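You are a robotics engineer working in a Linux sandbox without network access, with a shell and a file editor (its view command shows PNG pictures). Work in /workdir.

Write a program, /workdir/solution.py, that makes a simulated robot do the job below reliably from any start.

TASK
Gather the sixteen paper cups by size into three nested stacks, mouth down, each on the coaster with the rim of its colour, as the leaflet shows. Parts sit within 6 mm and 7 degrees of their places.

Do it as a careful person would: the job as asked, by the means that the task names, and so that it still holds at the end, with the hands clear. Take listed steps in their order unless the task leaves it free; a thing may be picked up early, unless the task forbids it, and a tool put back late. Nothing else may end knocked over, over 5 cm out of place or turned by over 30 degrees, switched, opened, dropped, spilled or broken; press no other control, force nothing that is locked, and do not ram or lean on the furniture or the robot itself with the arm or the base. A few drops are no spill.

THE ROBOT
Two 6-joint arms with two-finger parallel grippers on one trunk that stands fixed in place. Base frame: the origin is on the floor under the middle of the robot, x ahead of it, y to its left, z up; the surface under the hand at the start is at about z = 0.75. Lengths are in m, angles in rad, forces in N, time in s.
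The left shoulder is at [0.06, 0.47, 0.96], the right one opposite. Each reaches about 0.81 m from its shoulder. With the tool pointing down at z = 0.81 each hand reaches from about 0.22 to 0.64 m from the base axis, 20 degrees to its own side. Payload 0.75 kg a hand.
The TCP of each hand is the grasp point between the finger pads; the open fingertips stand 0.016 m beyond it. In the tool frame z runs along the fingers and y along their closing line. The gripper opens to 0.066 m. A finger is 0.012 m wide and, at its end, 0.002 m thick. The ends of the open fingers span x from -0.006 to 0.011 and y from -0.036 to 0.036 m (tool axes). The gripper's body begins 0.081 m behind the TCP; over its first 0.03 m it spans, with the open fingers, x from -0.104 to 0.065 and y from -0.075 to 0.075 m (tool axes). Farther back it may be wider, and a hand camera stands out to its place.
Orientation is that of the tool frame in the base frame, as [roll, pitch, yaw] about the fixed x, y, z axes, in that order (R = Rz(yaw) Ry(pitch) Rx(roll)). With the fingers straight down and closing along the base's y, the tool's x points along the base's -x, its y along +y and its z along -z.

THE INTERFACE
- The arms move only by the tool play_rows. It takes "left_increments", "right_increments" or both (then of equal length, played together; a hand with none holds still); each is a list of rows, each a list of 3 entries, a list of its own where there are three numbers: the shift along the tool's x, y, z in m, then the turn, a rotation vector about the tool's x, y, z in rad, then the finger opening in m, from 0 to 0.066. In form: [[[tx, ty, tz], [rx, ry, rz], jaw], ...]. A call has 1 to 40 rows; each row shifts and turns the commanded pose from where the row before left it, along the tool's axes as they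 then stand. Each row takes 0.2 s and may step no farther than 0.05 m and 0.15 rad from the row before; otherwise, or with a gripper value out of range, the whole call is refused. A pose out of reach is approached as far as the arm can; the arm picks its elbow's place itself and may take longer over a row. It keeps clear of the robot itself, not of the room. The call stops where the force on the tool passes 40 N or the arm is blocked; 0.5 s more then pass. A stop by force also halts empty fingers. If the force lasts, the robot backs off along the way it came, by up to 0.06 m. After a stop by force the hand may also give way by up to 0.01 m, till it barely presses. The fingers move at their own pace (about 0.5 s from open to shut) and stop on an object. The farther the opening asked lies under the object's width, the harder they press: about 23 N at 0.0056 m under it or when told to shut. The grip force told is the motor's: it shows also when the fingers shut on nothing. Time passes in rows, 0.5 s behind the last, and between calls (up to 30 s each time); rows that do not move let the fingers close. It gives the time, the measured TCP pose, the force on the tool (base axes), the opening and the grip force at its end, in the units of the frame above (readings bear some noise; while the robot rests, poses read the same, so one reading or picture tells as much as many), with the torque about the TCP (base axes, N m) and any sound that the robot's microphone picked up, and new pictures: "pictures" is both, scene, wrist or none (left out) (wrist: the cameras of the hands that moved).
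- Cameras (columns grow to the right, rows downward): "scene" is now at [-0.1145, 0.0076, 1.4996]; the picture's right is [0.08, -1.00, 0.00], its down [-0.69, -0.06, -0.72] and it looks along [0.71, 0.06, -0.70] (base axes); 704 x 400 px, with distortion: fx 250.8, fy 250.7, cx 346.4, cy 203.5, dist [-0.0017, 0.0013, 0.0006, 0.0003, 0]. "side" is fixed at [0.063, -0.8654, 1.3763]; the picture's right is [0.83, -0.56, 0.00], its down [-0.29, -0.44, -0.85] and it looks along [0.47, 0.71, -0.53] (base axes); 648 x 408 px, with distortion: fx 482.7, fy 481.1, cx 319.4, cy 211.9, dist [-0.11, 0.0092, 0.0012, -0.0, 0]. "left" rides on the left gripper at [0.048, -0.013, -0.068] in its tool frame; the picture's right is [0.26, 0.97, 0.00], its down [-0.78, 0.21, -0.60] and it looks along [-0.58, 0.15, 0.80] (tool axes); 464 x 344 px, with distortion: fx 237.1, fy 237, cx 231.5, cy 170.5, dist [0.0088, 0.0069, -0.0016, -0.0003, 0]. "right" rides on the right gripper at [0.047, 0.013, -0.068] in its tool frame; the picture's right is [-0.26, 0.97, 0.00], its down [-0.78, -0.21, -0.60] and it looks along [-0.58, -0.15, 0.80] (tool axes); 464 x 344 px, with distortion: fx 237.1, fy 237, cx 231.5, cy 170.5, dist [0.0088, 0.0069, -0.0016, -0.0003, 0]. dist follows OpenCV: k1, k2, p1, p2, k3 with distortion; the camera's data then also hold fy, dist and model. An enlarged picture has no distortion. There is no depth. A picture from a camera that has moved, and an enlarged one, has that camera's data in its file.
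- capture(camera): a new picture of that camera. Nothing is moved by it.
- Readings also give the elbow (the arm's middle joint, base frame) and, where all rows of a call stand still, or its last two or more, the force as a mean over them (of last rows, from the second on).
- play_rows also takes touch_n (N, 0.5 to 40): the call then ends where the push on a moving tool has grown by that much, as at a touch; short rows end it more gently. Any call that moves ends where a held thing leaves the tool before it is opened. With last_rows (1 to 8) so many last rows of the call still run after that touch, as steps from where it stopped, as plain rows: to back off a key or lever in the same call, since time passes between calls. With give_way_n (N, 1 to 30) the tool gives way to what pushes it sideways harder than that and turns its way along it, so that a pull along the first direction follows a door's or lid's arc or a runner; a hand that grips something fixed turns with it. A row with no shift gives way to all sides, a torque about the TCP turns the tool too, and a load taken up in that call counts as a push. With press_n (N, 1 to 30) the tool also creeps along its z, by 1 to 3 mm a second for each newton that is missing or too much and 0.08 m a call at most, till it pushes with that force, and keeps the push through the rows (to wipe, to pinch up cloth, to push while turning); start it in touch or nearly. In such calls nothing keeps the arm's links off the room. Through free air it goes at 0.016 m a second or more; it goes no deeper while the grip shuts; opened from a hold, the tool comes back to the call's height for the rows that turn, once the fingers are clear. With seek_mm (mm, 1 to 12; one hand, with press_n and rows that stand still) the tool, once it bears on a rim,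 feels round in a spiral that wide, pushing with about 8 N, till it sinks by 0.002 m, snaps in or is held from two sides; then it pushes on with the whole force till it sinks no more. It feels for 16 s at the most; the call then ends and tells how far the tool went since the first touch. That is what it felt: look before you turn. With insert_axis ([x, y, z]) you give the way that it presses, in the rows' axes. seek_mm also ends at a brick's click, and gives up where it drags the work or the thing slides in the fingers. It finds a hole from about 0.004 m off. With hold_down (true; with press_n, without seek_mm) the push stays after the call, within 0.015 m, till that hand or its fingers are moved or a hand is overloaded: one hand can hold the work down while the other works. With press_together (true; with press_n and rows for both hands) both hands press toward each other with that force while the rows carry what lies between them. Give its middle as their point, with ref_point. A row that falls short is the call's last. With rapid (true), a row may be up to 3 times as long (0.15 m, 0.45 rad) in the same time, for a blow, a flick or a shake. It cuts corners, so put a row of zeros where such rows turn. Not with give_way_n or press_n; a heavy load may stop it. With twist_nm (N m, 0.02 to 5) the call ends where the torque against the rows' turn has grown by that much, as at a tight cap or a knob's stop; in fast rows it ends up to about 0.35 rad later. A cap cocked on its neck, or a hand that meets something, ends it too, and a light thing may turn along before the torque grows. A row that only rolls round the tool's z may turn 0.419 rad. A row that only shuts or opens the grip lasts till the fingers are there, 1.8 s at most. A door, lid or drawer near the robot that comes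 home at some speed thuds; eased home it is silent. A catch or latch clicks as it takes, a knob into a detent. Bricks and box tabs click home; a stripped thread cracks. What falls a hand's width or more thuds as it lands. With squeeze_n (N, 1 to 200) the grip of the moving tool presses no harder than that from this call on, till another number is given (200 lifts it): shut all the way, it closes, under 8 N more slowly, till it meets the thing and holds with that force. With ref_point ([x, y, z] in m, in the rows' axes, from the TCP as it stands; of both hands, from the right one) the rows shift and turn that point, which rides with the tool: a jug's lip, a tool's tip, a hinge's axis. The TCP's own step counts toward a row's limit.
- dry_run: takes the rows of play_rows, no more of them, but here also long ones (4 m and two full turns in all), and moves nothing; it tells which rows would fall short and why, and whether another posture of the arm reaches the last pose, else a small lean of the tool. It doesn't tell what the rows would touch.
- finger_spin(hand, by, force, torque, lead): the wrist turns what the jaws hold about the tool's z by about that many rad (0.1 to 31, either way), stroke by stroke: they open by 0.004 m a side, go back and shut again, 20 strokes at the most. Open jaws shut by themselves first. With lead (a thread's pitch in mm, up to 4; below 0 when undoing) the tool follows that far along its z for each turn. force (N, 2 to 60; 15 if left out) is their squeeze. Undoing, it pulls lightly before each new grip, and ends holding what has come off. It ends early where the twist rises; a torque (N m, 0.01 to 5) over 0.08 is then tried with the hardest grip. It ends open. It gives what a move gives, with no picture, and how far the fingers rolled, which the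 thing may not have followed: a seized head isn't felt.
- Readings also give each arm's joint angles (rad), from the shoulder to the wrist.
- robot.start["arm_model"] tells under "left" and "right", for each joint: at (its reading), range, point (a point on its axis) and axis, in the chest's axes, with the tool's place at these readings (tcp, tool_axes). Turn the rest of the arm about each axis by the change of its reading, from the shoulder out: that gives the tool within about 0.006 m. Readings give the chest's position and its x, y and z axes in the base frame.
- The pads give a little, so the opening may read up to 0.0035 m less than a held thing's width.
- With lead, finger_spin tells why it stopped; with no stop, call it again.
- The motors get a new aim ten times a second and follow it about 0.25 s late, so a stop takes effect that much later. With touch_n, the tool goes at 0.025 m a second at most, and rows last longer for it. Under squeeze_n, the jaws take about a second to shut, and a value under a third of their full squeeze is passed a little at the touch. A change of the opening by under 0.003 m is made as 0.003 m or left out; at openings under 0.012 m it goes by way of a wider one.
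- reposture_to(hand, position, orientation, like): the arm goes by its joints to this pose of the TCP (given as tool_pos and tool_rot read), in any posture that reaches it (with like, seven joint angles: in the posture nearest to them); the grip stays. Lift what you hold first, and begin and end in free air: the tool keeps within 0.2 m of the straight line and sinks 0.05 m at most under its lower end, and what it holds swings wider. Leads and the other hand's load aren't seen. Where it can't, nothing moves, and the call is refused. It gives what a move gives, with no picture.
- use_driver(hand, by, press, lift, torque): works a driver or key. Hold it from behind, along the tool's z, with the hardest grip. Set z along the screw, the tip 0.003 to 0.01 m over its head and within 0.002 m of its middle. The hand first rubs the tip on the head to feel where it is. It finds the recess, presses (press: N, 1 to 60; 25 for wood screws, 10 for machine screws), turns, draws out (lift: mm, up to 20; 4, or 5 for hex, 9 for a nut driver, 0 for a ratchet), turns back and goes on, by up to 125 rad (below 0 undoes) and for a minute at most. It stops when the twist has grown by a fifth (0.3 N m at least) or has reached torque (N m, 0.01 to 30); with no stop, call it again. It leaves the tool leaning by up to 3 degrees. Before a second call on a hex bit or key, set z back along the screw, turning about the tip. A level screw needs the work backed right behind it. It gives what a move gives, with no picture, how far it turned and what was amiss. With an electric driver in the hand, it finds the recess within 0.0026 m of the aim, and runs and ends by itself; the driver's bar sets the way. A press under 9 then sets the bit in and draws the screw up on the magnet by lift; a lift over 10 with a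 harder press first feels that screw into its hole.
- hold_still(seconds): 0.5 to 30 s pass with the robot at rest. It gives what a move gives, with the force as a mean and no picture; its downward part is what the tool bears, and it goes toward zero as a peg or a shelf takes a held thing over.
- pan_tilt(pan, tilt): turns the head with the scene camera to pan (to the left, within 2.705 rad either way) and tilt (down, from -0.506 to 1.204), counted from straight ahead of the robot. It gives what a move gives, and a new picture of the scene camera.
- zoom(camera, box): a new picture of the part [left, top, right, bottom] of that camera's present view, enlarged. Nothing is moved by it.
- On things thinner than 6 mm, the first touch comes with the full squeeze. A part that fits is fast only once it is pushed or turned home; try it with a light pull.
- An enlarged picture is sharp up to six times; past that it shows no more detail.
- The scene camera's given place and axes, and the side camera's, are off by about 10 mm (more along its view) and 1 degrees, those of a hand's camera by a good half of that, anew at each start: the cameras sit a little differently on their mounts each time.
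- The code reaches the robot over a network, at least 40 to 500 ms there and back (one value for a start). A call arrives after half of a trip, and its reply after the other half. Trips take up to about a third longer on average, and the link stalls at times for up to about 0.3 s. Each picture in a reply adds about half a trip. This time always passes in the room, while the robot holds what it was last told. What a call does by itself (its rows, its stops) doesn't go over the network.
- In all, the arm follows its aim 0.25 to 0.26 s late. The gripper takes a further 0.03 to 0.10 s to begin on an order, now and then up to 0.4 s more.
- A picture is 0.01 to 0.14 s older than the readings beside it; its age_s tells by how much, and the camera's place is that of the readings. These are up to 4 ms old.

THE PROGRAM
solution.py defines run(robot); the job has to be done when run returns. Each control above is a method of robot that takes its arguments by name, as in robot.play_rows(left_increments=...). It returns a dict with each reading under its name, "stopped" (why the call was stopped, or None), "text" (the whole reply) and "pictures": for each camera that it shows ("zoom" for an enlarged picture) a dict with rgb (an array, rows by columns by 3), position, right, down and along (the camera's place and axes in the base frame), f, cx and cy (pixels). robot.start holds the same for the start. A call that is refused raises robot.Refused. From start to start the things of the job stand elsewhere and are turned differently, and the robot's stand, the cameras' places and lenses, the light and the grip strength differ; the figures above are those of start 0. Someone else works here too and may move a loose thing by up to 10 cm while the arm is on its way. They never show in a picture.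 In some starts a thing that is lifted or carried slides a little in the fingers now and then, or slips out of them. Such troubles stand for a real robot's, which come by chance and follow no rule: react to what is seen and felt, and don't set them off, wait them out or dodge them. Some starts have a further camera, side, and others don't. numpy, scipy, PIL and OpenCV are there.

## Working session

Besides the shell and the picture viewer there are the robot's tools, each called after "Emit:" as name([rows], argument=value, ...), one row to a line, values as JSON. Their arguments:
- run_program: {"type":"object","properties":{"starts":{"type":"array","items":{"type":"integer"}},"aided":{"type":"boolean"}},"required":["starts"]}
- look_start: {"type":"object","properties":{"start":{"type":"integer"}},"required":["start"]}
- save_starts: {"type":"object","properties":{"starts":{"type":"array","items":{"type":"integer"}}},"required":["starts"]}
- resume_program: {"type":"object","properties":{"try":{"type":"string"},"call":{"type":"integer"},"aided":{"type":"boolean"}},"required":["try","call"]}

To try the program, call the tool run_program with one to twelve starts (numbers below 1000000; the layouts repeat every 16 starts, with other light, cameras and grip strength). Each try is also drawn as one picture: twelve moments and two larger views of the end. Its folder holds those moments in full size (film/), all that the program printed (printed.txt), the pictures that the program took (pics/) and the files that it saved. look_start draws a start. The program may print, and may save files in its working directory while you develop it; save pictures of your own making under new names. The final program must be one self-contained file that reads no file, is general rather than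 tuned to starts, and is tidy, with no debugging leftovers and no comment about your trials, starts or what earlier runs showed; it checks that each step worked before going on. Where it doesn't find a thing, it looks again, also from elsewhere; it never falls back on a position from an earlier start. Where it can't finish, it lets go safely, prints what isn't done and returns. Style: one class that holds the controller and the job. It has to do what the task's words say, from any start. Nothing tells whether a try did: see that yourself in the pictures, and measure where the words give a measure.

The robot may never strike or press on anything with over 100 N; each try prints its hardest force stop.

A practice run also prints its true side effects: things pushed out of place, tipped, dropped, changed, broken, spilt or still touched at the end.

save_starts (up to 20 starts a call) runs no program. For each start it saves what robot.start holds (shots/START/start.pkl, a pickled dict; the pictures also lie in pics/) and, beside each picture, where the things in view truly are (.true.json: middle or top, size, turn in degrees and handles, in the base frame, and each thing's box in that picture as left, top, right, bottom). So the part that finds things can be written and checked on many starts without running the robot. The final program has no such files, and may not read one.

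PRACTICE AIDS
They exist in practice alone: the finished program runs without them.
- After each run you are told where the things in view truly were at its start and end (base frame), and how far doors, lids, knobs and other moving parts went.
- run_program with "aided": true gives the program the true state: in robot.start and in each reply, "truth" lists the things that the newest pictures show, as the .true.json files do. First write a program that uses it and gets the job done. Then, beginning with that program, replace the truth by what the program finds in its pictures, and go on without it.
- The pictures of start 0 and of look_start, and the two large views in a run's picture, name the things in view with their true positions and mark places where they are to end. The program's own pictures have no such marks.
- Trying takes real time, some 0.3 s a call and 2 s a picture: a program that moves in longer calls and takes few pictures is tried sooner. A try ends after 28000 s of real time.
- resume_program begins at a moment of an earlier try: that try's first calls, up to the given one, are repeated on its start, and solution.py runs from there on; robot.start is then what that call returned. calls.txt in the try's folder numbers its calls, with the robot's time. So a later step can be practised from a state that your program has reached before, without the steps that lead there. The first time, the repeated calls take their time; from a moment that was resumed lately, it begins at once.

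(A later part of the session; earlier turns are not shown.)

```bash
cd /workdir && cat src/20_find.py src/30_arm.py
```

```text
    # ---------------------------------------------------------------- finding cups

    @staticmethod
    def resting(kind, state, place, yaw=0.0, floor=TABLE):
        """Closed end and axis (towards the mouth) of cups whose middle is over the given places."""
        size = CUPS[kind]
        place, yaw = np.asarray(place, float), np.asarray(yaw, float)
        if state == "side":
            lean = np.arctan((size.lip - size.end) / (size.height - size.roll)) + size.roll / size.height
            axis = np.stack([np.cos(yaw) * np.cos(lean), np.sin(yaw) * np.cos(lean), np.sin(lean) + 0 * yaw], -1)
            height = size.end * np.cos(lean)
        else:
            axis = UP * (1 if state == "up" else -1) + 0 * yaw[..., None]
            height = 0 if state == "up" else size.height
        flat = place - axis[..., :2] * size.height / 2
        return np.concatenate([flat, np.full(flat.shape[:-1] + (1,), floor + height)], -1), axis

    def new_cup(self, kind, state, place, yaw=0.0, floor=TABLE):
        end, axis = self.resting(kind, state, place, yaw, floor)
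        return Data(kind=kind, state=state, place=np.array(place, float), yaw=float(yaw), floor=floor,
                    end=end, axis=axis, score=0.0)

    def probes(self, kind, end, axis, eye):
        """Points on the walls of cups, on the ends in sight and just around them, and how much each tells."""
        size = CUPS[kind]
        first, second, half, along = self.facing(size, end, axis, eye)

        def ring(angle, height, radius):
            return (end[:, None] + height[..., None] * axis[:, None] + radius[..., None]
                    * (np.cos(angle)[..., None] * first[:, None] + np.sin(angle)[..., None] * second[:, None]))

        def radius(share):
            return size.end + share * (size.wall - size.end)

        share, across = (grid.ravel() for grid in np.meshgrid([0.1, 0.35, 0.6, 0.82], [-0.7, -0.3, 0, 0.3, 0.7]))
        wall = ring(across * half[:, None], share * size.height, radius(share))
        mouth = (along > size.height / 2)[:, None]
        disc = ring(np.arange(8) * np.pi / 4, mouth * size.height, 0.75 * radius(mouth))
        share, side = (grid.ravel() for grid in np.meshgrid([0.1, 0.45, 0.8], [-1, 1]))
        arc = np.linspace(-0.8, 0.8, 5)
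        near, far = arc * half[:, None], np.pi + arc * (np.pi - half[:, None])
        halo = np.concatenate([
            ring(side * half[:, None], share * size.height, radius(share) + 0.006),
            ring(np.where(mouth, near, far), np.full(5, -0.004), np.full(5, size.end + 0.005)),
            ring(np.where(mouth, far, near), np.full(5, size.height + 0.003), np.full(5, size.lip + 0.006))], 1)
        disc_weight = ramp(abs(along - size.height / 2) / length(eye - end), 0.1, 0.3) * ramp(abs(axis[:, 2]), -0.1, 1)
        return ((kind, wall, ramp(half, 0.2, 0.7)), ("white", disc, 0.7 * disc_weight), ("not " + kind, halo, 0.85))

    def colour_score(self, view, kind, end, axis, others=None):
        """How well cups match the colours: their own on the wall, white at the ends, neither around them."""
        score = 1.0
        for colour, points, weight in self.probes(kind, end, axis, view.pose[:3, 3]):
            values = self.sample(view.colour[colour], self.project(view, points))
            if others is None:
                mean = values.mean(1)
            else:
                seen = self.in_sight(view, points[0], others)
                mean = (values[:, seen].sum(1) + 0.6) / (seen.sum() + 1)
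            score = score * (1 - weight * (1 - mean))
        return score

    def aim(self, view, cups, doubt):
        """Turns a view by up to about doubt (rad), so that the cups' colours come to lie where they are seen."""
        eye, groups = view.pose[:3, 3], {}
        for cup in cups:
            for colour, points, weight in self.probes(cup.kind, cup.end[None], cup.axis[None], eye):
                points = points[0][self.inside(view, self.project(view, points[0]), -30)]
                for other in cups:
                    if other is not cup:
                        points = points[~self.hidden(points, eye, other, 0.002)]
                groups.setdefault(colour, []).append(np.c_[points, np.full(len(points), np.mean(weight))])
        groups = {colour: np.concatenate(parts) for colour, parts in groups.items()}
        if sum(map(len, groups.values())) < 20:
            return
        maps = {colour: cv2.blur((view.colour[colour] - 0.5) * (1 - view.colour["dark"]), (5, 5)) for colour in groups}
        for span, steps in ((doubt, 11), (doubt / 4, 7)):
            ticks = np.linspace(-span, span, steps)
            tries = np.stack(np.meshgrid(ticks, ticks, ticks[1::2]), -1).reshape(-1, 3)
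            turns = turn(tries)
            score = -3 * dot(tries, tries) / doubt ** 2
            for colour, points in groups.items():
                if len(points):
                    local = (points[:, :3] - eye) @ view.pose[:3, :3] @ turns
                    score += self.sample(maps[colour], self.project(view, local, np.eye(4))) @ points[:, 3]
            view.pose = view.pose @ frame(turns[score.argmax()], np.zeros(3))

    @staticmethod
    def freedom(thing):
        """A pivot and five ways in which a thing may be off: two likely shifts, a third shift and two turns."""
        if thing.state == "held":
            x, y, z = thing.tool[:3, :3].T
            pivot, shifts, turns = thing.tool[:3, 3] + TIP / 2 * z, [x, z, y], [y, unit(np.cross(y, thing.axis))]
        else:
            level = np.array([-np.sin(thing.yaw), np.cos(thing.yaw), 0])
            pivot, shifts = np.r_[thing.place, thing.floor], np.eye(3)
            turns = [UP if thing.state == "side" else np.cross(level, UP), level]
        return pivot, np.c_[np.vstack([np.transpose(shifts), np.zeros((3, 3))]), np.vstack([np.zeros((3, 2)), np.transpose(turns)])]

    def shifted(self, thing, step):
        """A cup or the tray, moved by so much of each of its five freedoms."""
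        new = Data(**vars(thing))
        if thing.state != "held":
            new.place, new.floor = thing.place + step[:2], thing.floor + step[2]
            new.yaw = thing.yaw + step[3] * (thing.state == "side")
        if thing.kind != "tray":
            pivot, ways = self.freedom(thing)
            change = nudge(ways @ step)
            new.end, new.axis = pivot + carry(change, thing.end - pivot), change[:3, :3] @ thing.axis
        return new

    @staticmethod
    def on_table(thing, spread):
        """Spreads of the five freedoms of a thing that rests on the table."""
        return [spread, spread, 1e-5, 15 * spread if thing.state == "side" else 1e-5, 1e-5]

    def slopes(self, thing, points, slope):
        pivot, ways = self.freedom(thing)
        return twist(points, slope, pivot) @ ways

    def snap(self, view, thing, others, span):
        """A cup or the tray, moved by up to span to where most of its outline lies on edges."""
        edge = self.visible(view, thing, others)
        if len(edge.points) < 8:
            return thing
        ticks = np.linspace(-1, 1, 25)
        turns = ticks[::2] if thing.state in ("side", "held") else [0]
        steps = np.stack(np.meshgrid(ticks, ticks, [0], turns, [0]), -1).reshape(-1, 5)
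        penalty, steps = 0.02 * dot(steps, steps), steps * span * [1, 1, 0, 13, 0]
        score = self.votes(view, edge, steps @ self.slopes(thing, edge.points, self.edge_slope(view, edge)).T)
        return self.shifted(thing, steps[(score - penalty).argmax()])

    def settle(self, views, thing, others=(), reaches=(4, 3, 2, 2), prior=None):
        """A cup or the tray, moved to where its outline lies on the edges in the views."""
        others = [other for other in others if other is not thing]
        total, prior = np.zeros(5), prior or self.on_table(thing, 0.02)
        for reach in reaches:
            edges = [(view, self.visible(view, thing, others)) for view in views]
            found = [self.match(view, edge, reach) for view, edge in edges if len(edge.points) > 5]
            if not found:
                break
            points, error, slope, weight = (np.concatenate([getattr(part, key) for part in found])
                                            for key in ("points", "error", "slope", "weight"))
            step, _ = robust_step(self.slopes(thing, points, slope), error, weight, 0.3 * reach, total, prior)
            thing, total = self.shifted(thing, step), total + step
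        return thing

    def adjust(self, views, things, camera_prior, loose, reaches):
        """Moves views (all together) and things until the outlines fit; gives the things and the views' spread."""
        pivot = np.r_[np.mean([thing.place for thing in things], 0), TABLE]
        if views[0].name != "scene":
            pivot = views[0].pose[:3, 3]
        prior = np.concatenate([camera_prior] + [self.on_table(thing, loose) for thing in things])
        total, spread = np.zeros(len(prior)), np.diag(prior ** 2)
        for reach in reaches:
            rows, errors, weights = [], [], []
            for view in views:
                for i, thing in enumerate(things):
                    edge = self.visible(view, thing, things)
                    if len(edge.points) > 5:
                        found = self.match(view, edge, reach)
                        row = np.zeros((len(found.error), len(prior)))
                        row[:, :6] = -twist(found.points, found.slope, pivot)
                        row[:, 6 + 5 * i:11 + 5 * i] = self.slopes(thing, found.points, found.slope)
                        rows.append(row)
                        errors.append(found.error)
                        weights.append(found.weight)
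            if not rows:
                break
            step, spread = robust_step(np.concatenate(rows), np.concatenate(errors), np.concatenate(weights),
                                       0.3 * reach, total, prior)
            total += step
            for view in views:
                view.pose = frame(np.eye(3), pivot) @ nudge(step) @ frame(np.eye(3), -pivot) @ view.pose
            things = [self.shifted(thing, step[6 + 5 * i:11 + 5 * i]) for i, thing in enumerate(things)]
        return things, spread[:6, :6]

    def support(self, view, cup, others=()):
        """Share of the outline in sight that lies on an edge, and how much of the outline is in sight."""
        edge = self.visible(view, cup, others)
        if len(edge.points) < 8:
            return 0.0, 0.0
        found = self.match(view, edge, 2.5)
        scale = max(1.0, 0.0007 * view.f[0] / length(edge.points[0] - view.pose[:3, 3]))
        return float(np.mean(found.weight * ramp(abs(found.error), 1.6 * scale, 0.8 * scale))), edge.share

    def judge(self, view, cup, others=()):
        """Scores a cup from 0 to 1 by its edges and colours."""
        others = [other for other in others if other is not cup]
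        edges, cup.share = self.support(view, cup, others)
        colours = self.colour_score(view, cup.kind, cup.end[None], cup.axis[None], others)[0]
        cup.score = edges * np.sqrt(colours)
        return cup.score

    def candidates(self, view, kind, states, known, area):
        """Rough places of cups of one kind, best first."""
        (x0, x1), (y0, y1) = area
        grid = np.stack(np.meshgrid(np.arange(x0, x1, 0.005), np.arange(y0, y1, 0.005)), -1).reshape(-1, 2)
        middles = np.c_[grid, np.full(len(grid), TABLE + CUPS[kind].height * 0.42)]
        near = cv2.blur(view.colour[kind], (15, 15))
        grid = grid[self.sample(near, self.project(view, middles)) > (0.6 if kind == "white" else 0.12)]
        for cup in known:
            grid = grid[length(grid - cup.place) > 0.04]
        rough = []
        for state in states:
            places, yaws = grid, [0.0]
            if state == "side":
                places, yaws = grid[np.round((grid - [x0, y0]) / 0.005).sum(1) % 2 == 0], np.arange(24) * np.pi / 12
            if not len(places):
                continue
            scores = np.array([self.colour_score(view, kind, *self.resting(kind, state, places, np.full(len(places), yaw)))
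                               for yaw in yaws])
            for _ in range(14):
                turn_index, index = np.unravel_index(scores.argmax(), scores.shape)
                if scores[turn_index, index] < 0.36:
                    break
                cup = self.new_cup(kind, state, places[index], yaws[turn_index])
                cup.score = scores[turn_index, index]
                rough.append(cup)
                alike = np.cos(np.array(yaws) - cup.yaw) > 0.6
                scores[np.ix_(alike, length(places - cup.place) < 0.03)] = 0
        return sorted(rough, key=lambda cup: -cup.score)

    @staticmethod
    def clash(cup, other):
        """Whether two cups would take up the same room."""
        def balls(one):
            size, share = CUPS[one.kind], np.array([0.25, 0.5, 0.75])
            return one.end + np.outer(share * size.height, one.axis), size.end + share * (size.wall - size.end)

        (a, ra), (b, rb) = balls(cup), balls(other)
        return (length(a[:, None] - b) < 0.85 * (ra[:, None] + rb)).any()

    def detect(self, view, known, missing, states, area, least):
        """Further cups in a view, beside the known ones; missing tells how many there may be of each kind."""
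        found, missing = [], dict(missing)
        pool = [self.settle([view], self.snap(view, cup, known, 0.018), known, (3, 2, 2)) for kind in CUPS if missing[kind] > 0
                for cup in self.candidates(view, kind, states, known, area)]
        stale = pool
        while pool:
            for cup in stale:
                self.judge(view, cup, known + found)
            best = max(pool, key=lambda cup: cup.score * ramp(cup.share, 0.1, 0.5))
            if best.score * ramp(best.share, 0.1, 0.5) < least:
                break
            pool = [cup for cup in pool if cup is not best]
            if missing[best.kind] <= 0 or any(self.clash(best, cup) for cup in known + found):
                stale = []
                continue
            found.append(best)
            missing[best.kind] -= 1
            pool = [cup for cup in pool if not self.clash(cup, best)]
            stale = [cup for cup in pool if length(cup.place - best.place) < 0.16]
        return found

    # ---------------------------------------------------------------- the tray

    @staticmethod
    def coaster(tray, kind):
        """Place of a coaster's middle."""
        return tray.place + COASTERS[kind].along * np.array([np.cos(tray.yaw), np.sin(tray.yaw)])

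    def tray_outline(self, tray, eye, cups):
        """Edges of the board and of the free coasters' rims that stand out against what lies behind them."""
        pose = frame(about(2, tray.yaw), np.r_[tray.place, tray.floor])
        eye, parts = carry(np.linalg.inv(pose), eye), []

        def add(points, outward, colour):
            normal = unit(np.cross(np.cross(UP, outward), points - eye))
            normal *= np.sign(dot(normal, outward))[:, None]
            parts.append((carry(pose, points), normal @ pose[:3, :3].T, colour))

        half = np.array([TRAY.length, TRAY.width, 0])
        for outward in np.array([[1.0, 0, 0], [-1, 0, 0], [0, 1, 0], [0, -1, 0]]):
            run = np.cross(UP, outward) * half
            points = outward * half + np.outer(np.linspace(-0.9, 0.9, int(length(run) / 0.006)), run)
            points[:, 2] = 0 if dot(eye - outward * half, outward) > 0 else TRAY.top
            add(points, np.tile(outward, (len(points), 1)), "brown")
        angle = np.arange(48) * np.pi / 24
        radial = np.c_[np.cos(angle), np.sin(angle), 0 * angle]
        for kind, ring in COASTERS.items():
            if any(length(cup.place - self.coaster(tray, kind)) < 0.03 for cup in cups if cup is not tray):
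                continue
            for radius, side in ((ring.outer, 1), (ring.inner, -1)):
                points = [ring.along, 0, TRAY.rim] + radius * radial
                seen = dot(unit(eye - points), side * radial) < 0.1
                if seen.any() and (side > 0 or kind != "brown"):
                    add(points[seen], side * radial[seen], WHITE_EDGE if kind == "white" else kind)
        return self.joined(parts)

    def search_tray(self, view, area, yaws):
        """Rough place of the tray, from its colours as seen from above."""
        (x0, x1), (y0, y1) = area
        pitch, half = 0.003, 60
        x, y = np.meshgrid(np.arange(x0 - half * pitch, x1 + half * pitch, pitch),
                           np.arange(y0 - half * pitch, y1 + half * pitch, pitch), indexing="ij")
        pixels = self.project(view, np.stack([x, y, np.full_like(x, TABLE + TRAY.top)], -1))
        maps = np.stack([self.sample(view.colour[name], pixels) for name in ("brown", "table", "white", "teal")], -1)
        u, v = (np.mgrid[-half:half + 1, -half:half + 1] * pitch)
        best = (-np.inf, None, None)
        for yaw in yaws:
            a, b = u * np.cos(yaw) + v * np.sin(yaw), v * np.cos(yaw) - u * np.sin(yaw)
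            beyond = np.maximum(abs(a) - TRAY.length, abs(b) - TRAY.width)
            board, border = 1.0 * (beyond < 0), 1.0 * ((beyond > 0) & (beyond < 0.018))
            rings = [3.0 * (abs(np.hypot(a - COASTERS[kind].along, b) - COASTERS[kind].outer + 0.002) < 0.005)
                     for kind in ("white", "teal")]
            pattern = np.stack([board - 2 * border, 0.5 * border - board] + rings, -1).astype(np.float32)
            _, score, _, (column, row) = cv2.minMaxLoc(cv2.matchTemplate(maps, pattern, cv2.TM_CCORR))
            if score > best[0]:
                best = (score, np.array([x0 + row * pitch, y0 + column * pitch]), yaw)
        return Data(kind="tray", state="side", place=best[1], yaw=best[2], floor=TABLE, score=0.0)

    # ---------------------------------------------------------------- the arms' geometry

    def new_arm(self, hand):
        """An arm's measures from the robot's model. Its joints are counted as those of the right arm."""
        start = self.robot.start
        model = start["arm_model"][hand]
        points, at = np.array(model["point"]), np.array(model["at"])
        sign = np.sign(model["axis"][0][2])
        flip, used = np.array([sign, 1, 1, sign, 1, sign]), [0, 1, 3, 4, 5, 6]
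        limits = np.sort(np.array(model["range"])[used] * flip[:, None], 1)
        upper = points[3] - points[1]
        outward = about(2, sign * at[0])[:, 0]
        arm = Data(name=hand, sign=sign, flip=flip, used=used, low=limits[:, 0], high=limits[:, 1],
                   shoulder=points[1] + start["chest position"], upper=length(upper),
                   bend=np.arctan2(dot(upper, outward), upper[2]) - at[1], fore=length(points[5] - points[3]),
                   hand=length(model["tcp"] - points[5]), errors=ARM_USUAL.copy(), doubt=np.diag(ARM_DOUBT ** 2),
                   shots=[], tips=[], way=np.zeros(6), jaw=OPEN, held=None, command=None, local=np.eye(4))
        arm.joints = np.array(start[hand + "_joint angles"])[used] * flip
        arm.mount = np.linalg.inv(self.forward(arm, arm.joints)) @ self.develop(hand, start["pictures"][hand]).told
        arm.rest = self.inverse(arm, self.pointing(arm.shoulder + [0.14, -0.05 * sign, 0.16], -0.2 * sign, 0.3))[0]
        return arm

    @staticmethod
    def pointing(position, heading, tilt, roll=0.0):
        """Tool pose with the fingers tilted from straight down towards a heading."""
        return frame(about(2, heading) @ about(1, np.pi - tilt) @ about(2, roll), position)

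    @staticmethod
    def links(arm, q):
        """Elbow, wrist and tool pose at the joint angles q."""
        base = about(2, q[..., 0])
        elbow = arm.shoulder + arm.upper * (base @ about(1, q[..., 1] + arm.bend))[..., 2]
        fore = base @ about(1, q[..., 1] + q[..., 2])
        wrist = elbow + arm.fore * fore[..., 2]
        tool = fore @ about(2, q[..., 3]) @ about(1, q[..., 4]) @ about(2, q[..., 5])
        return elbow, wrist, frame(tool, wrist + arm.hand * tool[..., 2])

    def forward(self, arm, q):
        return self.links(arm, q)[2]

    @staticmethod
    def inverse(arm, pose):
        """Joint angles for tool poses, and whether the wrist gets there."""
        wrist = pose[..., :3, 3] - arm.hand * pose[..., :3, 2] - arm.shoulder
        far = np.minimum(length(wrist), arm.upper + arm.fore - 1e-4)
        heading = np.arctan2(wrist[..., 1], wrist[..., 0])
        slope = np.arctan2(length(wrist[..., :2]), wrist[..., 2])
        first = np.arccos(np.clip((arm.upper ** 2 + far ** 2 - arm.fore ** 2) / (2 * arm.upper * far), -1, 1))
        second = np.arccos(np.clip((arm.fore ** 2 + far ** 2 - arm.upper ** 2) / (2 * arm.fore * far), -1, 1))
        rest = np.swapaxes(about(2, heading) @ about(1, slope + second), -1, -2) @ pose[..., :3, :3]
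        q = np.stack([heading, slope - first - arm.bend, first + second + arm.bend,
                      np.arctan2(rest[..., 1, 2], rest[..., 0, 2]), np.arccos(np.clip(rest[..., 2, 2], -1, 1)),
                      np.arctan2(rest[..., 2, 1], -rest[..., 2, 0])], -1)
        return q, length(wrist) <= far

    @staticmethod
    def loads(arm, q):
        """Gravity's pull on each joint, in parts of the most it can be."""
        fore = about(1, q[..., 1] + q[..., 2])
        rolled = fore @ about(2, q[..., 3])
        pull = np.cross((rolled @ about(1, q[..., 4]))[..., 2], -UP)
        elbow = 0.8 * fore[..., 0, 2] + 0.2 * pull[..., 1]
        none = 0 * elbow
        return np.stack([none, 0.5 * np.sin(q[..., 1] + arm.bend) + 0.5 * elbow, elbow,
                         dot(pull, fore[..., 2]), dot(pull, rolled[..., 1]), none], -1)

    def slack(self, arm, q, way, errors):
        """How far each joint truly is from its reading."""
        return errors[12:18] + errors[18:24] * self.loads(arm, q) + errors[24:30] * way

    @staticmethod
    def stand(arm, errors):
        """Where the arm's own frame lies in the frame of the table."""
        return frame(np.eye(3), arm.shoulder) @ nudge(errors[:6]) @ frame(np.eye(3), -arm.shoulder)

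    def true_pose(self, arm, q=None):
        """Where the tool truly is at joint readings (left out: the present ones)."""
        q, way = (arm.joints, arm.way) if q is None else (q, 0)
        return arm.local @ self.stand(arm, arm.errors) @ self.forward(arm, q + self.slack(arm, q, way, arm.errors))

    def joints_for(self, arm, pose):
        """Joint readings that truly put the tool at poses, and how far (rad) each is from any limit."""
        q, reached = self.inverse(arm, np.linalg.inv(arm.local @ self.stand(arm, arm.errors)) @ pose)
        q = q - self.slack(arm, q, 0, arm.errors)
        low = np.maximum(arm.low, [-9, -9, arm.bend + 0.14, -9, 0.15, -9])
        return q, np.where(reached, np.minimum(q - low, arm.high - 0.03 - q).min(-1), -1)

    @staticmethod
    def camera_on_hand(arm, errors):
        return nudge(errors[6:12]) @ arm.mount

    def learn(self, arm):
        """Fits the arm's errors to all the places that its camera was seen to be in."""
        q, way, seen, sharp = (np.array([getattr(shot, key) for shot in arm.shots])
                               for key in ("joints", "way", "pose", "sharp"))

        def residuals(change):
            errors = ARM_USUAL + change
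            tools = self.stand(arm, errors) @ self.forward(arm, q + self.slack(arm, q, way, errors))
            off = np.einsum("nij,nj->ni", sharp, gap(seen, tools @ self.camera_on_hand(arm, errors)))
            return (off / (1 + dot(off, off) / 25)[:, None] ** 0.25).ravel()

        change, arm.doubt = fit(residuals, arm.errors - ARM_USUAL, ARM_DOUBT)
        arm.errors = ARM_USUAL + change

    # ---------------------------------------------------------------- moving the arms

    def take(self, reply):
        """Keeps a reply's readings."""
        self.reply = reply
        for arm in self.arms:
            joints = np.array(reply[arm.name + "_joint angles"])[arm.used] * arm.flip
            arm.way = np.clip(arm.way + (joints - arm.joints) * (abs(joints - arm.joints) > 0.0015) / 0.002, -1, 1)
            arm.joints = joints
        return reply

    def lead(self, arm, q, way):
        """By how much each joint's aim must differ from its reading to move it the given way against friction."""
        load = self.loads(arm, q)
        middle = np.array([0, -0.006, 0, 0, -0.001, 0]) + np.array([0, -0.0225, -0.0045, -0.009, 0, 0]) * load
        width = np.array([0.0028, 0, 0.003, 0.003, 0.004, 0.003]) + np.array([0, 0.0225, 0.006, 0, 0, 0]) * abs(load)
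        return middle + way * width

    def anchor(self, arm):
        """Makes the commanded pose a known one again, in free air."""
        aim = arm.joints + self.lead(arm, arm.joints, 0)
        pose = self.forward(arm, aim)
        self.take(self.robot.reposture_to(hand=arm.name, position=pose[:3, 3].tolist(),
                                          orientation=Rotation.from_matrix(pose[:3, :3]).as_euler("xyz").tolist()))
        arm.command = aim

    def send(self, arm, aims, **options):
        """Plays one row for each of the joint aims, or more where a step is too long for one."""
        q = [arm.command]
        for aim in aims:
            step = gap(self.forward(arm, q[-1]), self.forward(arm, aim))
            parts = int(max(length(step[:3]) / 0.045, length(step[3:]) / 0.135, abs(aim - q[-1]).max() / 0.2)) + 1
            q += list(np.linspace(q[-1], aim, parts + 1)[1:])
        poses = self.forward(arm, np.array(q))
        steps = np.linalg.inv(poses[:-1]) @ poses[1:]
        rows = [[step[:3, 3].tolist(), turn_of(step[:3, :3]).tolist(), float(arm.jaw)] for step in steps]
        for first in range(0, len(rows), 40):
            reply = self.take(self.robot.play_rows(**{arm.name + "_increments": rows[first:first + 40]}, **options))
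            arm.command = q[min(first + 40, len(rows))]
            if reply["stopped"]:
                arm.command = None
                raise Trouble(f"the {arm.name} arm was stopped: {reply['stopped']}")

    def follow(self, arm, path, speed, **options):
        """Goes through joint readings at a speed in m/s, setting out and arriving gently."""
        path = np.vstack([arm.joints, path])
        steps = gap(self.forward(arm, path[:-1]), self.forward(arm, path[1:]))
        spans = np.maximum.reduce([length(steps[:, :3]), 0.3 * length(steps[:, 3:]), 0.2 * abs(np.diff(path, axis=0)).max(1)])
        along = np.r_[0, np.cumsum(spans + 1e-9)]
        count = int(along[-1] / (0.2 * speed)) + 3
        pace = np.minimum(1, np.minimum(np.arange(count) + 1, count - np.arange(count)) / 3)
        marks = np.r_[0, np.cumsum(pace)] / pace.sum() * along[-1]
        q = np.stack([np.interp(marks, along, column) for column in path.T], 1)
        ahead = q[np.minimum(np.arange(count) + 3, count)] - q[np.clip(np.arange(count), 0, max(count - 3, 0))]
        way = np.clip(ahead / 0.003, -1, 1)
        aims = q[1:] + self.lead(arm, q[1:], way)
        self.send(arm, np.vstack([q[0] + self.lead(arm, q[0], way[0]), aims]), **options)

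    def line(self, arm, start, goal):
        """Joint readings along the straight way between two tool poses."""
        step = gap(start, goal)
        shares = np.linspace(0, 1, int(length(step[:3]) / 0.01 + length(step[3:]) / 0.1) + 2)[1:, None]
        q, room = self.joints_for(arm, frame(turn(shares * step[3:]) @ start[:3, :3], start[:3, 3] + shares * step[:3]))
        if room.min() < -0.06 or abs(np.diff(np.vstack([self.joints_for(arm, start)[0], q]), axis=0)).max() > 0.6:
            raise Trouble(f"the {arm.name} arm cannot go straight there")
        return q

    def slide(self, arm, goal, speed=0.05, **options):
        self.follow(arm, self.line(arm, self.true_pose(arm), goal), speed, **options)

    def trim(self, arm, goal, within=(0.001, 0.001, 0.0015), tries=4):
        """Works off what friction left of the way to a pose; gives the shift that is still missing."""
        for _ in range(tries):
            missing = gap(self.true_pose(arm), goal)
            if (abs(missing[:3]) < within).all() and length(missing[3:]) < 0.015:
                break
            error = self.joints_for(arm, goal)[0] - arm.errors[24:30] * arm.way - arm.joints
            way = np.sign(error) * (abs(error) > [0.0008, 0.0012, 0.0015, 0.003, 0.003, 0.006])
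            offset, edge = arm.command - arm.joints, self.lead(arm, arm.joints, 0.8 * way)
            edge = np.where(way * (offset - edge) > 0, offset, edge)
            aim = np.where(way != 0, arm.joints + edge + error, arm.command)
            self.send(arm, [(arm.command + aim) / 2, aim, aim])
        return gap(self.true_pose(arm), goal)[:3]

    def grip(self, arm, jaw, **options):
        """Sets the fingers with the arm at rest; gives their opening."""
        arm.jaw = jaw
        self.send(arm, [arm.command], **options)
        return self.reply[arm.name + "_gripper_width"]
```

```bash
cd /workdir && cat src/40_room.py src/50_survey.py
```

```text
    # ---------------------------------------------------------------- room to move

    def unexplained(self, view, ground):
        """Which places on the table show in a view as neither the table, the tray nor a known cup."""
        pixels = self.project(view, ground)
        odd = self.inside(view, pixels) & (self.sample(cv2.medianBlur(view.colour["table"], 5), pixels) < 0.5)
        odd &= self.tray_distance(ground) > 0.015
        for cup in self.all_cups():
            odd &= ~self.hidden(ground, view.pose[:3, 3], cup, 0.007)
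        return ndimage.binary_opening(odd, np.ones((2, 2)))

    def map_clutter(self, wide, views):
        """Maps the table top, and the room that things other than the cups and the tray may take up on it."""
        cell, corner = 0.01, np.array([0.1, -0.85, TABLE + 0.005])
        grid = corner + cell * np.moveaxis(np.mgrid[0:85, 0:170, 0:32], 0, -1)
        ground, solid = grid[:, :, 0] - 0.005 * UP, np.ones(grid.shape[:3], bool)
        bare = np.zeros(ground.shape[:2], bool)
        for view in [wide] + views:
            table = self.lit_table(view)
            bare |= self.sample(table, self.project(view, ground)) > 0.5
            solid[solid] = self.sample(cv2.erode(table, np.ones((3, 3))), self.project(view, grid[solid])) < 0.5
        patches, _ = ndimage.label(ndimage.binary_opening(bare))
        large = np.argwhere((patches > 0) & (np.bincount(patches.ravel())[patches] > 100))
        top = cv2.fillConvexPoly(np.zeros(bare.shape, np.uint8), cv2.convexHull(large[:, ::-1].astype(np.int32)), 1) > 0
        behind = np.maximum.accumulate(ndimage.binary_erosion(top, iterations=3), 0)
        taken = ndimage.binary_dilation(self.unexplained(wide, ground) & behind & ~bare, iterations=5, mask=~bare)
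        for cup in self.all_cups():
            taken &= self.cup_distance(cup, ground + (cup.end[2] + cup.axis[2] * CUPS[cup.kind].height / 2 - TABLE) * UP) > 0.02
        taken = ndimage.binary_opening(taken & behind, np.ones((3, 3)))
        solid = np.logical_and.accumulate(solid, 2) & taken[..., None]
        solid[:13, :, :9] = True
        self.clutter = Data(cell=cell, corner=corner, solid=solid,
                            distance=cell * (ndimage.distance_transform_edt(~solid) - 0.5),
                            free=cell * ndimage.distance_transform_edt(top & ~taken))

    def tray_distance(self, points):
        local = (points - np.r_[self.tray.place, TABLE]) @ about(2, self.tray.yaw)
        beyond = abs(local) - [TRAY.length, TRAY.width, TRAY.rim]
        return length(np.maximum(beyond, 0)) + np.minimum(beyond.max(-1), 0)

    @staticmethod
    def cup_distance(cup, points):
        size = CUPS[cup.kind]
        offset = points - cup.end
        along = offset @ cup.axis
        radial = np.sqrt(np.maximum(dot(offset, offset) - along ** 2, 0))
        side = radial - size.end - (size.wall - size.end) * np.clip(along / size.height, 0, 1)
        ends = np.maximum(-along, along - size.height)
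        body = np.hypot(np.maximum(side, 0), np.maximum(ends, 0)) + np.minimum(np.maximum(side, ends), 0)
        return np.minimum(body, np.hypot(radial - size.lip, along - size.height + size.roll) - size.roll)

    def clearance(self, points, radii, cups, ground=True):
        """Least distance of sets of balls from all that stands about; height over the table counts double."""
        cells = np.moveaxis((points - self.clutter.corner) / self.clutter.cell, -1, 0)
        distance = ndimage.map_coordinates(self.clutter.distance, cells, order=1, mode="nearest")
        distance += self.clutter.cell * np.maximum(cells[2] - self.clutter.distance.shape[2], 0)
        if ground:
            distance = np.minimum(distance, np.minimum(2 * (points[..., 2] - TABLE) - radii, self.tray_distance(points)))
        low = points[..., 2] - radii < max([cup.end[2] for cup in cups], default=0) + 0.12
        near, least = points[low], distance[low]
        for cup in cups:
            least = np.minimum(least, self.cup_distance(cup, near))
        distance[low] = least
        return (distance - radii).min(-1)

    @staticmethod
    def hand_balls(jaw):
        finger = FINGER + [0, jaw / 2, 0, 0]
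        return np.vstack([PALM, finger, finger * [1, -1, 1, 1]])

    @staticmethod
    def cup_balls(kind):
        """Balls that fill a cup, in its own frame: from the closed end, z towards the mouth."""
        size, angle = CUPS[kind], np.arange(10) * np.pi / 5
        return np.array([[(radius - ball) * np.cos(a), (radius - ball) * np.sin(a), z, ball] for a in angle
                         for radius, z, ball in ((size.end + 0.002, 0.009, 0.01),
                                                 ((size.end + size.wall) / 2 + 0.001, size.height / 2, 0.014),
                                                 (size.lip + 0.003, size.height - 0.007, 0.008))])

    def arm_clearance(self, arm, q, cups, jaw=OPEN, laden=True):
        """Least distance of the forearm, the hand and what it holds from everything else, at joint readings."""
        tool = self.true_pose(arm, q)
        balls = self.hand_balls(jaw)
        if laden and arm.held is not None:
            load = self.cup_balls(arm.held.kind)
            balls = np.vstack([balls, np.c_[carry(arm.held.pose, load[:, :3]), load[:, 3]]])
        elbow, wrist, _ = self.links(arm, q)
        fore = wrist[:, None] + np.array([0.17, 0.35, 0.55, 0.8])[:, None] * (elbow - wrist)[:, None]
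        return self.clearance(np.concatenate([carry(tool, balls[:, :3]), fore], 1), np.r_[balls[:, 3], [0.045] * 4], cups)

    def raised(self, arm, q, height):
        """Joint readings with the tool at least that high, drawn in as far as the arm's length demands."""
        pose = self.true_pose(arm, q)
        if pose[2, 3] >= height:
            return q
        pose[2, 3] = height
        inward = unit((arm.shoulder - pose[:3, 3] + arm.hand * pose[:3, 2]) * [1, 1, 0])
        options, room = self.joints_for(arm, moved(np.tile(pose, (16, 1, 1)), np.outer(np.arange(16) * 0.01, inward)))
        good = (room > 0) & (abs(options - q).max(1) < 1.2)
        return options[good.argmax()] if good.any() else q - [0, (height - self.true_pose(arm, q)[2, 3]) / 0.55, 0, 0, 0, 0]

    def travel(self, arm, goal, speed=0.2):
        """Goes to joint readings by the lowest way that keeps clear of everything."""
        cups, best = self.all_cups(), (-np.inf, None)
        ends = self.arm_clearance(arm, np.array([arm.joints, goal]), cups)
        for height in TABLE + np.array([0, 0.1, 0.13, 0.16, 0.19, 0.22, 0.25, 0.28, 0.32, 0.37]):
            corners = [arm.joints, self.raised(arm, arm.joints, height), self.raised(arm, goal, height), goal]
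            path = np.vstack([np.linspace(a, b, int(abs(b - a).max() / 0.025) + 2)[1:] for a, b in zip(corners, corners[1:])])
            places = self.true_pose(arm, path)[:, :3, 3]
            wanted = np.minimum.reduce([np.full(len(path), 0.03), ends[0] + 0.3 * length(places - places[0]) - 0.003,
                                        ends[1] + 0.3 * length(places - places[-1]) - 0.003])
            spare = (self.arm_clearance(arm, path, cups) - wanted).min()
            if spare > best[0]:
                best = (spare, path)
            if spare >= 0:
                break
        if best[0] < -0.015:
            raise Trouble(f"no clear way for the {arm.name} arm")
        self.follow(arm, best[1], speed)

    # ---------------------------------------------------------------- looking with the head

    def all_cups(self):
        """The cups that stand about: the loose ones and those in the stacks."""
        return self.loose + [cup for stack in self.stacks.values() for cup in stack]

    def missing(self):
        cups = self.all_cups() + [arm.held for arm in self.arms if arm.held is not None]
        return {kind: size.count - sum(cup.kind == kind for cup in cups) for kind, size in CUPS.items()}

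    def head_zoom(self, points):
        """An enlarged picture of the scene camera that shows the points."""
        pixels = self.project(self.head, points)
        middle, span = (pixels.min(0) + pixels.max(0)) / 2, np.ptp(pixels, axis=0)
        span = self.head.size * np.clip((span / self.head.size).max(), 1 / 6, 1) - 1
        corner = np.clip(middle - span / 2, 0, self.head.size - 1 - span)
        reply = self.robot.zoom(camera="scene", box=np.r_[corner, corner + span].tolist())
        view = self.develop("scene", reply["pictures"]["zoom"])
        view.pose = self.head.pose
        return view

    @staticmethod
    def extent(thing):
        """Corners of a box around a cup or the tray."""
        box = np.array([[x, y, z] for x in (-1, 1) for y in (-1, 1) for z in (0, 1)])
        if thing.kind == "tray":
            return carry(frame(about(2, thing.yaw), np.r_[thing.place, TABLE]), box * [TRAY.length + 0.01, TRAY.width + 0.01, 0.02])
        return np.r_[thing.place, TABLE] + box * [0.055, 0.055, thing.floor - TABLE + CUPS[thing.kind].height]

    def closeups(self, things):
        """Pictures at the best magnification that together show the things."""
        views, left = [], sorted(things, key=lambda thing: thing.place[1])
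        while left:
            points, later = self.extent(left[0]), []
            for thing in left[1:]:
                both = np.vstack([points, self.extent(thing)])
                if (np.ptp(self.project(self.head, both), axis=0) < self.head.size / 5).all():
                    points = both
                else:
                    later.append(thing)
            views.append(self.head_zoom(points))
            left = later
        return views

    def overview(self):
        return self.head_zoom(np.array([[x, y, TABLE] for x in AREA[0] for y in AREA[1]]))

    def best_view(self, views, thing):
        corners = self.extent(thing)
        return max(views, key=lambda view: self.inside(view, self.project(view, corners), -5).mean() + 1e-5 * view.f[0])

    def first_survey(self):
        """Finds the tray and the cups, and from the standing cups how the scene camera truly hangs over the table."""
        self.head = self.develop("scene", self.take(self.robot.pan_tilt(pan=-0.08, tilt=0.88))["pictures"]["scene"])
        wide = self.overview()
        cups = self.detect(wide, [], self.missing(), ["down"], AREA, 0.4)
        if len(cups) < 3:
            raise Trouble("no standing cups in sight")
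        views = [wide] + self.closeups(cups)
        for reaches in ((8, 6, 4, 3), (3, 2, 2)):
            cups, _ = self.adjust(views, cups, [1e-5, 1e-5, 0.02, 0.02, 0.02, 1e-5], 0.03, reaches)
            cups = [cup for cup in cups if self.judge(self.best_view(views, cup), cup, cups) > 0.6]
        self.head.pose, self.loose = wide.pose, cups
        self.tray = self.settle([wide], self.search_tray(wide, AREA, np.arange(72) * np.pi / 36), cups, (8, 6, 4, 3))
        self.find_missing(wide)
        self.tray = self.settle(self.closeups([self.tray]), self.tray, self.all_cups())
        return wide

    def gone(self, view, cups):
        """Those of the cups that a view shows not to be where they were."""
        fits = [self.support(view, cup, self.all_cups()) for cup in cups]
        return [cup for cup, (edges, share) in zip(cups, fits) if share > 0.4 and edges < 0.4]

    def survey(self):
        """With the arms aside, checks that everything is where it was, and finds what is not."""
        wide = self.overview()
        gone = self.gone(wide, self.loose)
        self.loose = [cup for cup in self.loose if not any(cup is other for other in gone)]
        self.find_missing(wide)

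    def find_missing(self, wide):
        """Adds the cups that a view shows beside the known ones, each checked in a close picture."""
        for _ in range(2):
            if not any(self.missing().values()):
                return
            spare = {kind: count + (count > 0) for kind, count in self.missing().items()}
            new = self.detect(wide, self.all_cups(), spare, ["down", "up", "side"], AREA, 0.4)
            views, known = self.closeups(new), self.all_cups()
            new = [self.reconsider(self.best_view(views, cup), cup, known + new) for cup in new]
            for cup in sorted(new, key=lambda cup: -cup.score):
                if cup.score > 0.55 and self.missing()[cup.kind] > 0 and not any(self.clash(cup, other) for other in self.all_cups()):
                    self.loose.append(cup)

    def reconsider(self, view, cup, others):
        """The best reading of a cup from a close picture: where it was thought to be, or lying some other way."""
        others = [other for other in others if other is not cup]
        best = self.settle([view], cup, others)
        if self.judge(view, best, others) < 0.8:
            area = cup.place[:, None] + [-0.05, 0.05]
            missing = {kind: int(kind == cup.kind) for kind in CUPS}
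            for rival in self.detect(view, others, missing, ["down", "up", "side"], area, best.score):
                best = rival
        return best

    # ---------------------------------------------------------------- looking with a hand

    def hand_view(self, arm):
        """A new picture of a hand's camera, placed by the arm's model."""
        self.send(arm, [arm.command] * 2)
        view = self.develop(arm.name, self.robot.capture(camera=arm.name)["pictures"][arm.name])
        view.pose = view.told = self.true_pose(arm) @ self.camera_on_hand(arm, arm.errors)
        corners = np.vstack([FINGER[:, :3] + FINGER[:, 3:] * way for way in np.vstack([np.eye(3), -np.eye(3)])])
        corners = corners[corners[:, 2] > -0.055] + [0, self.reply[arm.name + "_gripper_width"] / 2, 0]
        for side in (-1, 1):
            pixels = self.project(view, carry(self.true_pose(arm), corners * [1, side, 1]))
            cv2.fillConvexPoly(view.covered, cv2.convexHull(pixels.round().astype(np.int32)), 1)
        return view

    def in_view(self, view, things):
        return [thing for thing in things if self.visible(view, thing, things, 16).share > 0.15]

    def locate(self, arm, view, doubt):
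        """Finds a hand camera's true place from the known things in its picture, and learns the arm's errors by it."""
        things = self.loose + [stack[-1] for stack in self.stacks.values() if stack] + [self.tray]
        if doubt > 0.02:
            self.aim(view, things[:-1], doubt)
        prior = [doubt / 5] * 3 + [doubt / 2] * 3
        for reaches in ((10, 7, 5) if doubt > 0.02 else (5, 4), (3, 2, 2)):
            things = self.in_view(view, things)
            if len(things) < 2:
                return False
            things, spread = self.adjust([view], things, prior, 0.0005, reaches)
            fits = np.array([self.support(view, thing, things) for thing in things])
            things = [thing for thing, (share, _) in zip(things, fits) if share > 0.55]
        good = fits[:, 0] > 0.55
        if good.sum() < 2 or fits[good, 1].sum() < max(1.2, 0.6 * fits[:, 1].sum()):
            view.pose = view.told
            return False
        sharp = np.linalg.cholesky(np.linalg.inv(spread + np.diag([0.0004] * 3 + [0.0015] * 3) ** 2)).T
        arm.shots.append(Data(joints=arm.joints, way=arm.way, pose=view.pose, sharp=sharp))
        self.learn(arm)
        return True

    def calibrate(self, arm):
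        """Looks at the cups from postures that differ in every joint; gives the views that could be placed."""
        views, middle = [], np.mean([cup.place for cup in self.loose], 0)
        for x, across, height, swing, tilt, roll in (
                (0.36, 0.16, 0.26, 0.0, 0.1, 0.0), (0.42, 0.08, 0.23, 0.4, 0.5, -0.5), (0.5, 0.2, 0.22, -0.6, 0.5, 0.5),
                (0.34, 0.3, 0.22, 0.3, 0.25, 0.9), (0.5, 0.05, 0.24, 0.0, 0.65, 1.4), (0.48, 0.12, 0.22, 0.5, 0.8, 2.6),
                (0.45, 0.32, 0.25, 0.9, 0.7, 2.0), (0.4, 0.12, 0.22, -1.0, 0.6, -1.2), (0.5, 0.1, 0.23, -0.4, 0.75, -2.6),
                (0.3, 0.1, 0.21, -0.3, 0.3, -0.6)):
            place = np.array([x, 0.5 * middle[1] - arm.sign * across, TABLE + height])
            heading = np.arctan2(*(place - arm.shoulder)[1::-1])
            q, room = self.joints_for(arm, self.pointing(place, heading + arm.sign * swing, tilt, arm.sign * roll))
            if room < 0.05 or self.arm_clearance(arm, q[None], self.all_cups())[0] < 0.04:
                continue
            self.travel(arm, q)
            view = self.hand_view(arm)
            if self.locate(arm, view, 0.2 if len(arm.shots) < 2 else 0.08):
                views.append(view)
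        return views

    def look_over_clutter(self, arm):
        """Views from high over an arm's own side, which show how tall the things there are."""
        views = []
        for x, out, heading in ((0.24, 0.2, 1.0), (0.36, 0.27, 1.4), (0.46, 0.2, 1.8), (0.42, 0.08, 1.2)):
            place = np.array([x, arm.shoulder[1] - arm.sign * out, TABLE + 0.37])
            q, room = self.joints_for(arm, self.pointing(place, arm.sign * heading, 0.3))
            cells = np.argwhere(self.clutter.solid[:, :, 12]) * self.clutter.cell + self.clutter.corner[:2]
            if room > 0.05 and (length(cells - place[:2]) < 0.3).any():
                self.travel(arm, q)
                views.append(self.hand_view(arm))
        return views

    def held_cup(self, arm):
        """The cup in a hand, where it is believed to be, and by how much the fingers squash it."""
        tool, size = self.true_pose(arm), CUPS[arm.held.kind]
        pose = tool @ arm.held.pose
        depth = dot(carry(tool, TIP * UP) - pose[:3, 3], pose[:3, 2])
        width = 2 * (size.end + (size.wall - size.end) * depth / size.height)
        return Data(kind=arm.held.kind, state="held", tool=tool, end=pose[:3, 3], axis=pose[:3, 2],
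                    squash=min(1, self.reply[arm.name + "_gripper_width"] / width))

    def agreement(self, views, cup, others):
        """Share of a cup's outline, over all that the views show of it, that lies on edges."""
        edges, shares = np.transpose([self.support(view, cup, others) for view in views])
        return edges @ shares / max(shares.sum(), 0.4)

    def measure_held(self, arm, views):
        """Finds how the cup truly sits in the fingers; gives the share of its outline that fits."""
        cup, others = self.held_cup(arm), self.all_cups()
        best = self.settle(views, cup, others, (5, 4, 3, 2), [0.001, 0.001, 0.001, 0.01, 0.005])
        needed = self.agreement(views, best, others) + 0.08
        for view in views:
            slid = self.snap(view, self.snap(view, cup, others, 0.014), others, 0.005)
            slid = self.settle(views, slid, others, (8, 6, 4, 3, 2), [0.005, 0.005, 0.001, 0.06, 0.01])
            if self.agreement(views, slid, others) > needed:
                best, needed = slid, self.agreement(views, slid, others)
        across = unit(np.cross(cup.tool[:3, 1], best.axis))
        arm.held.pose = np.linalg.inv(cup.tool) @ frame(np.c_[across, np.cross(best.axis, across), best.axis], best.end)
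        return self.agreement(views, best, others)
```

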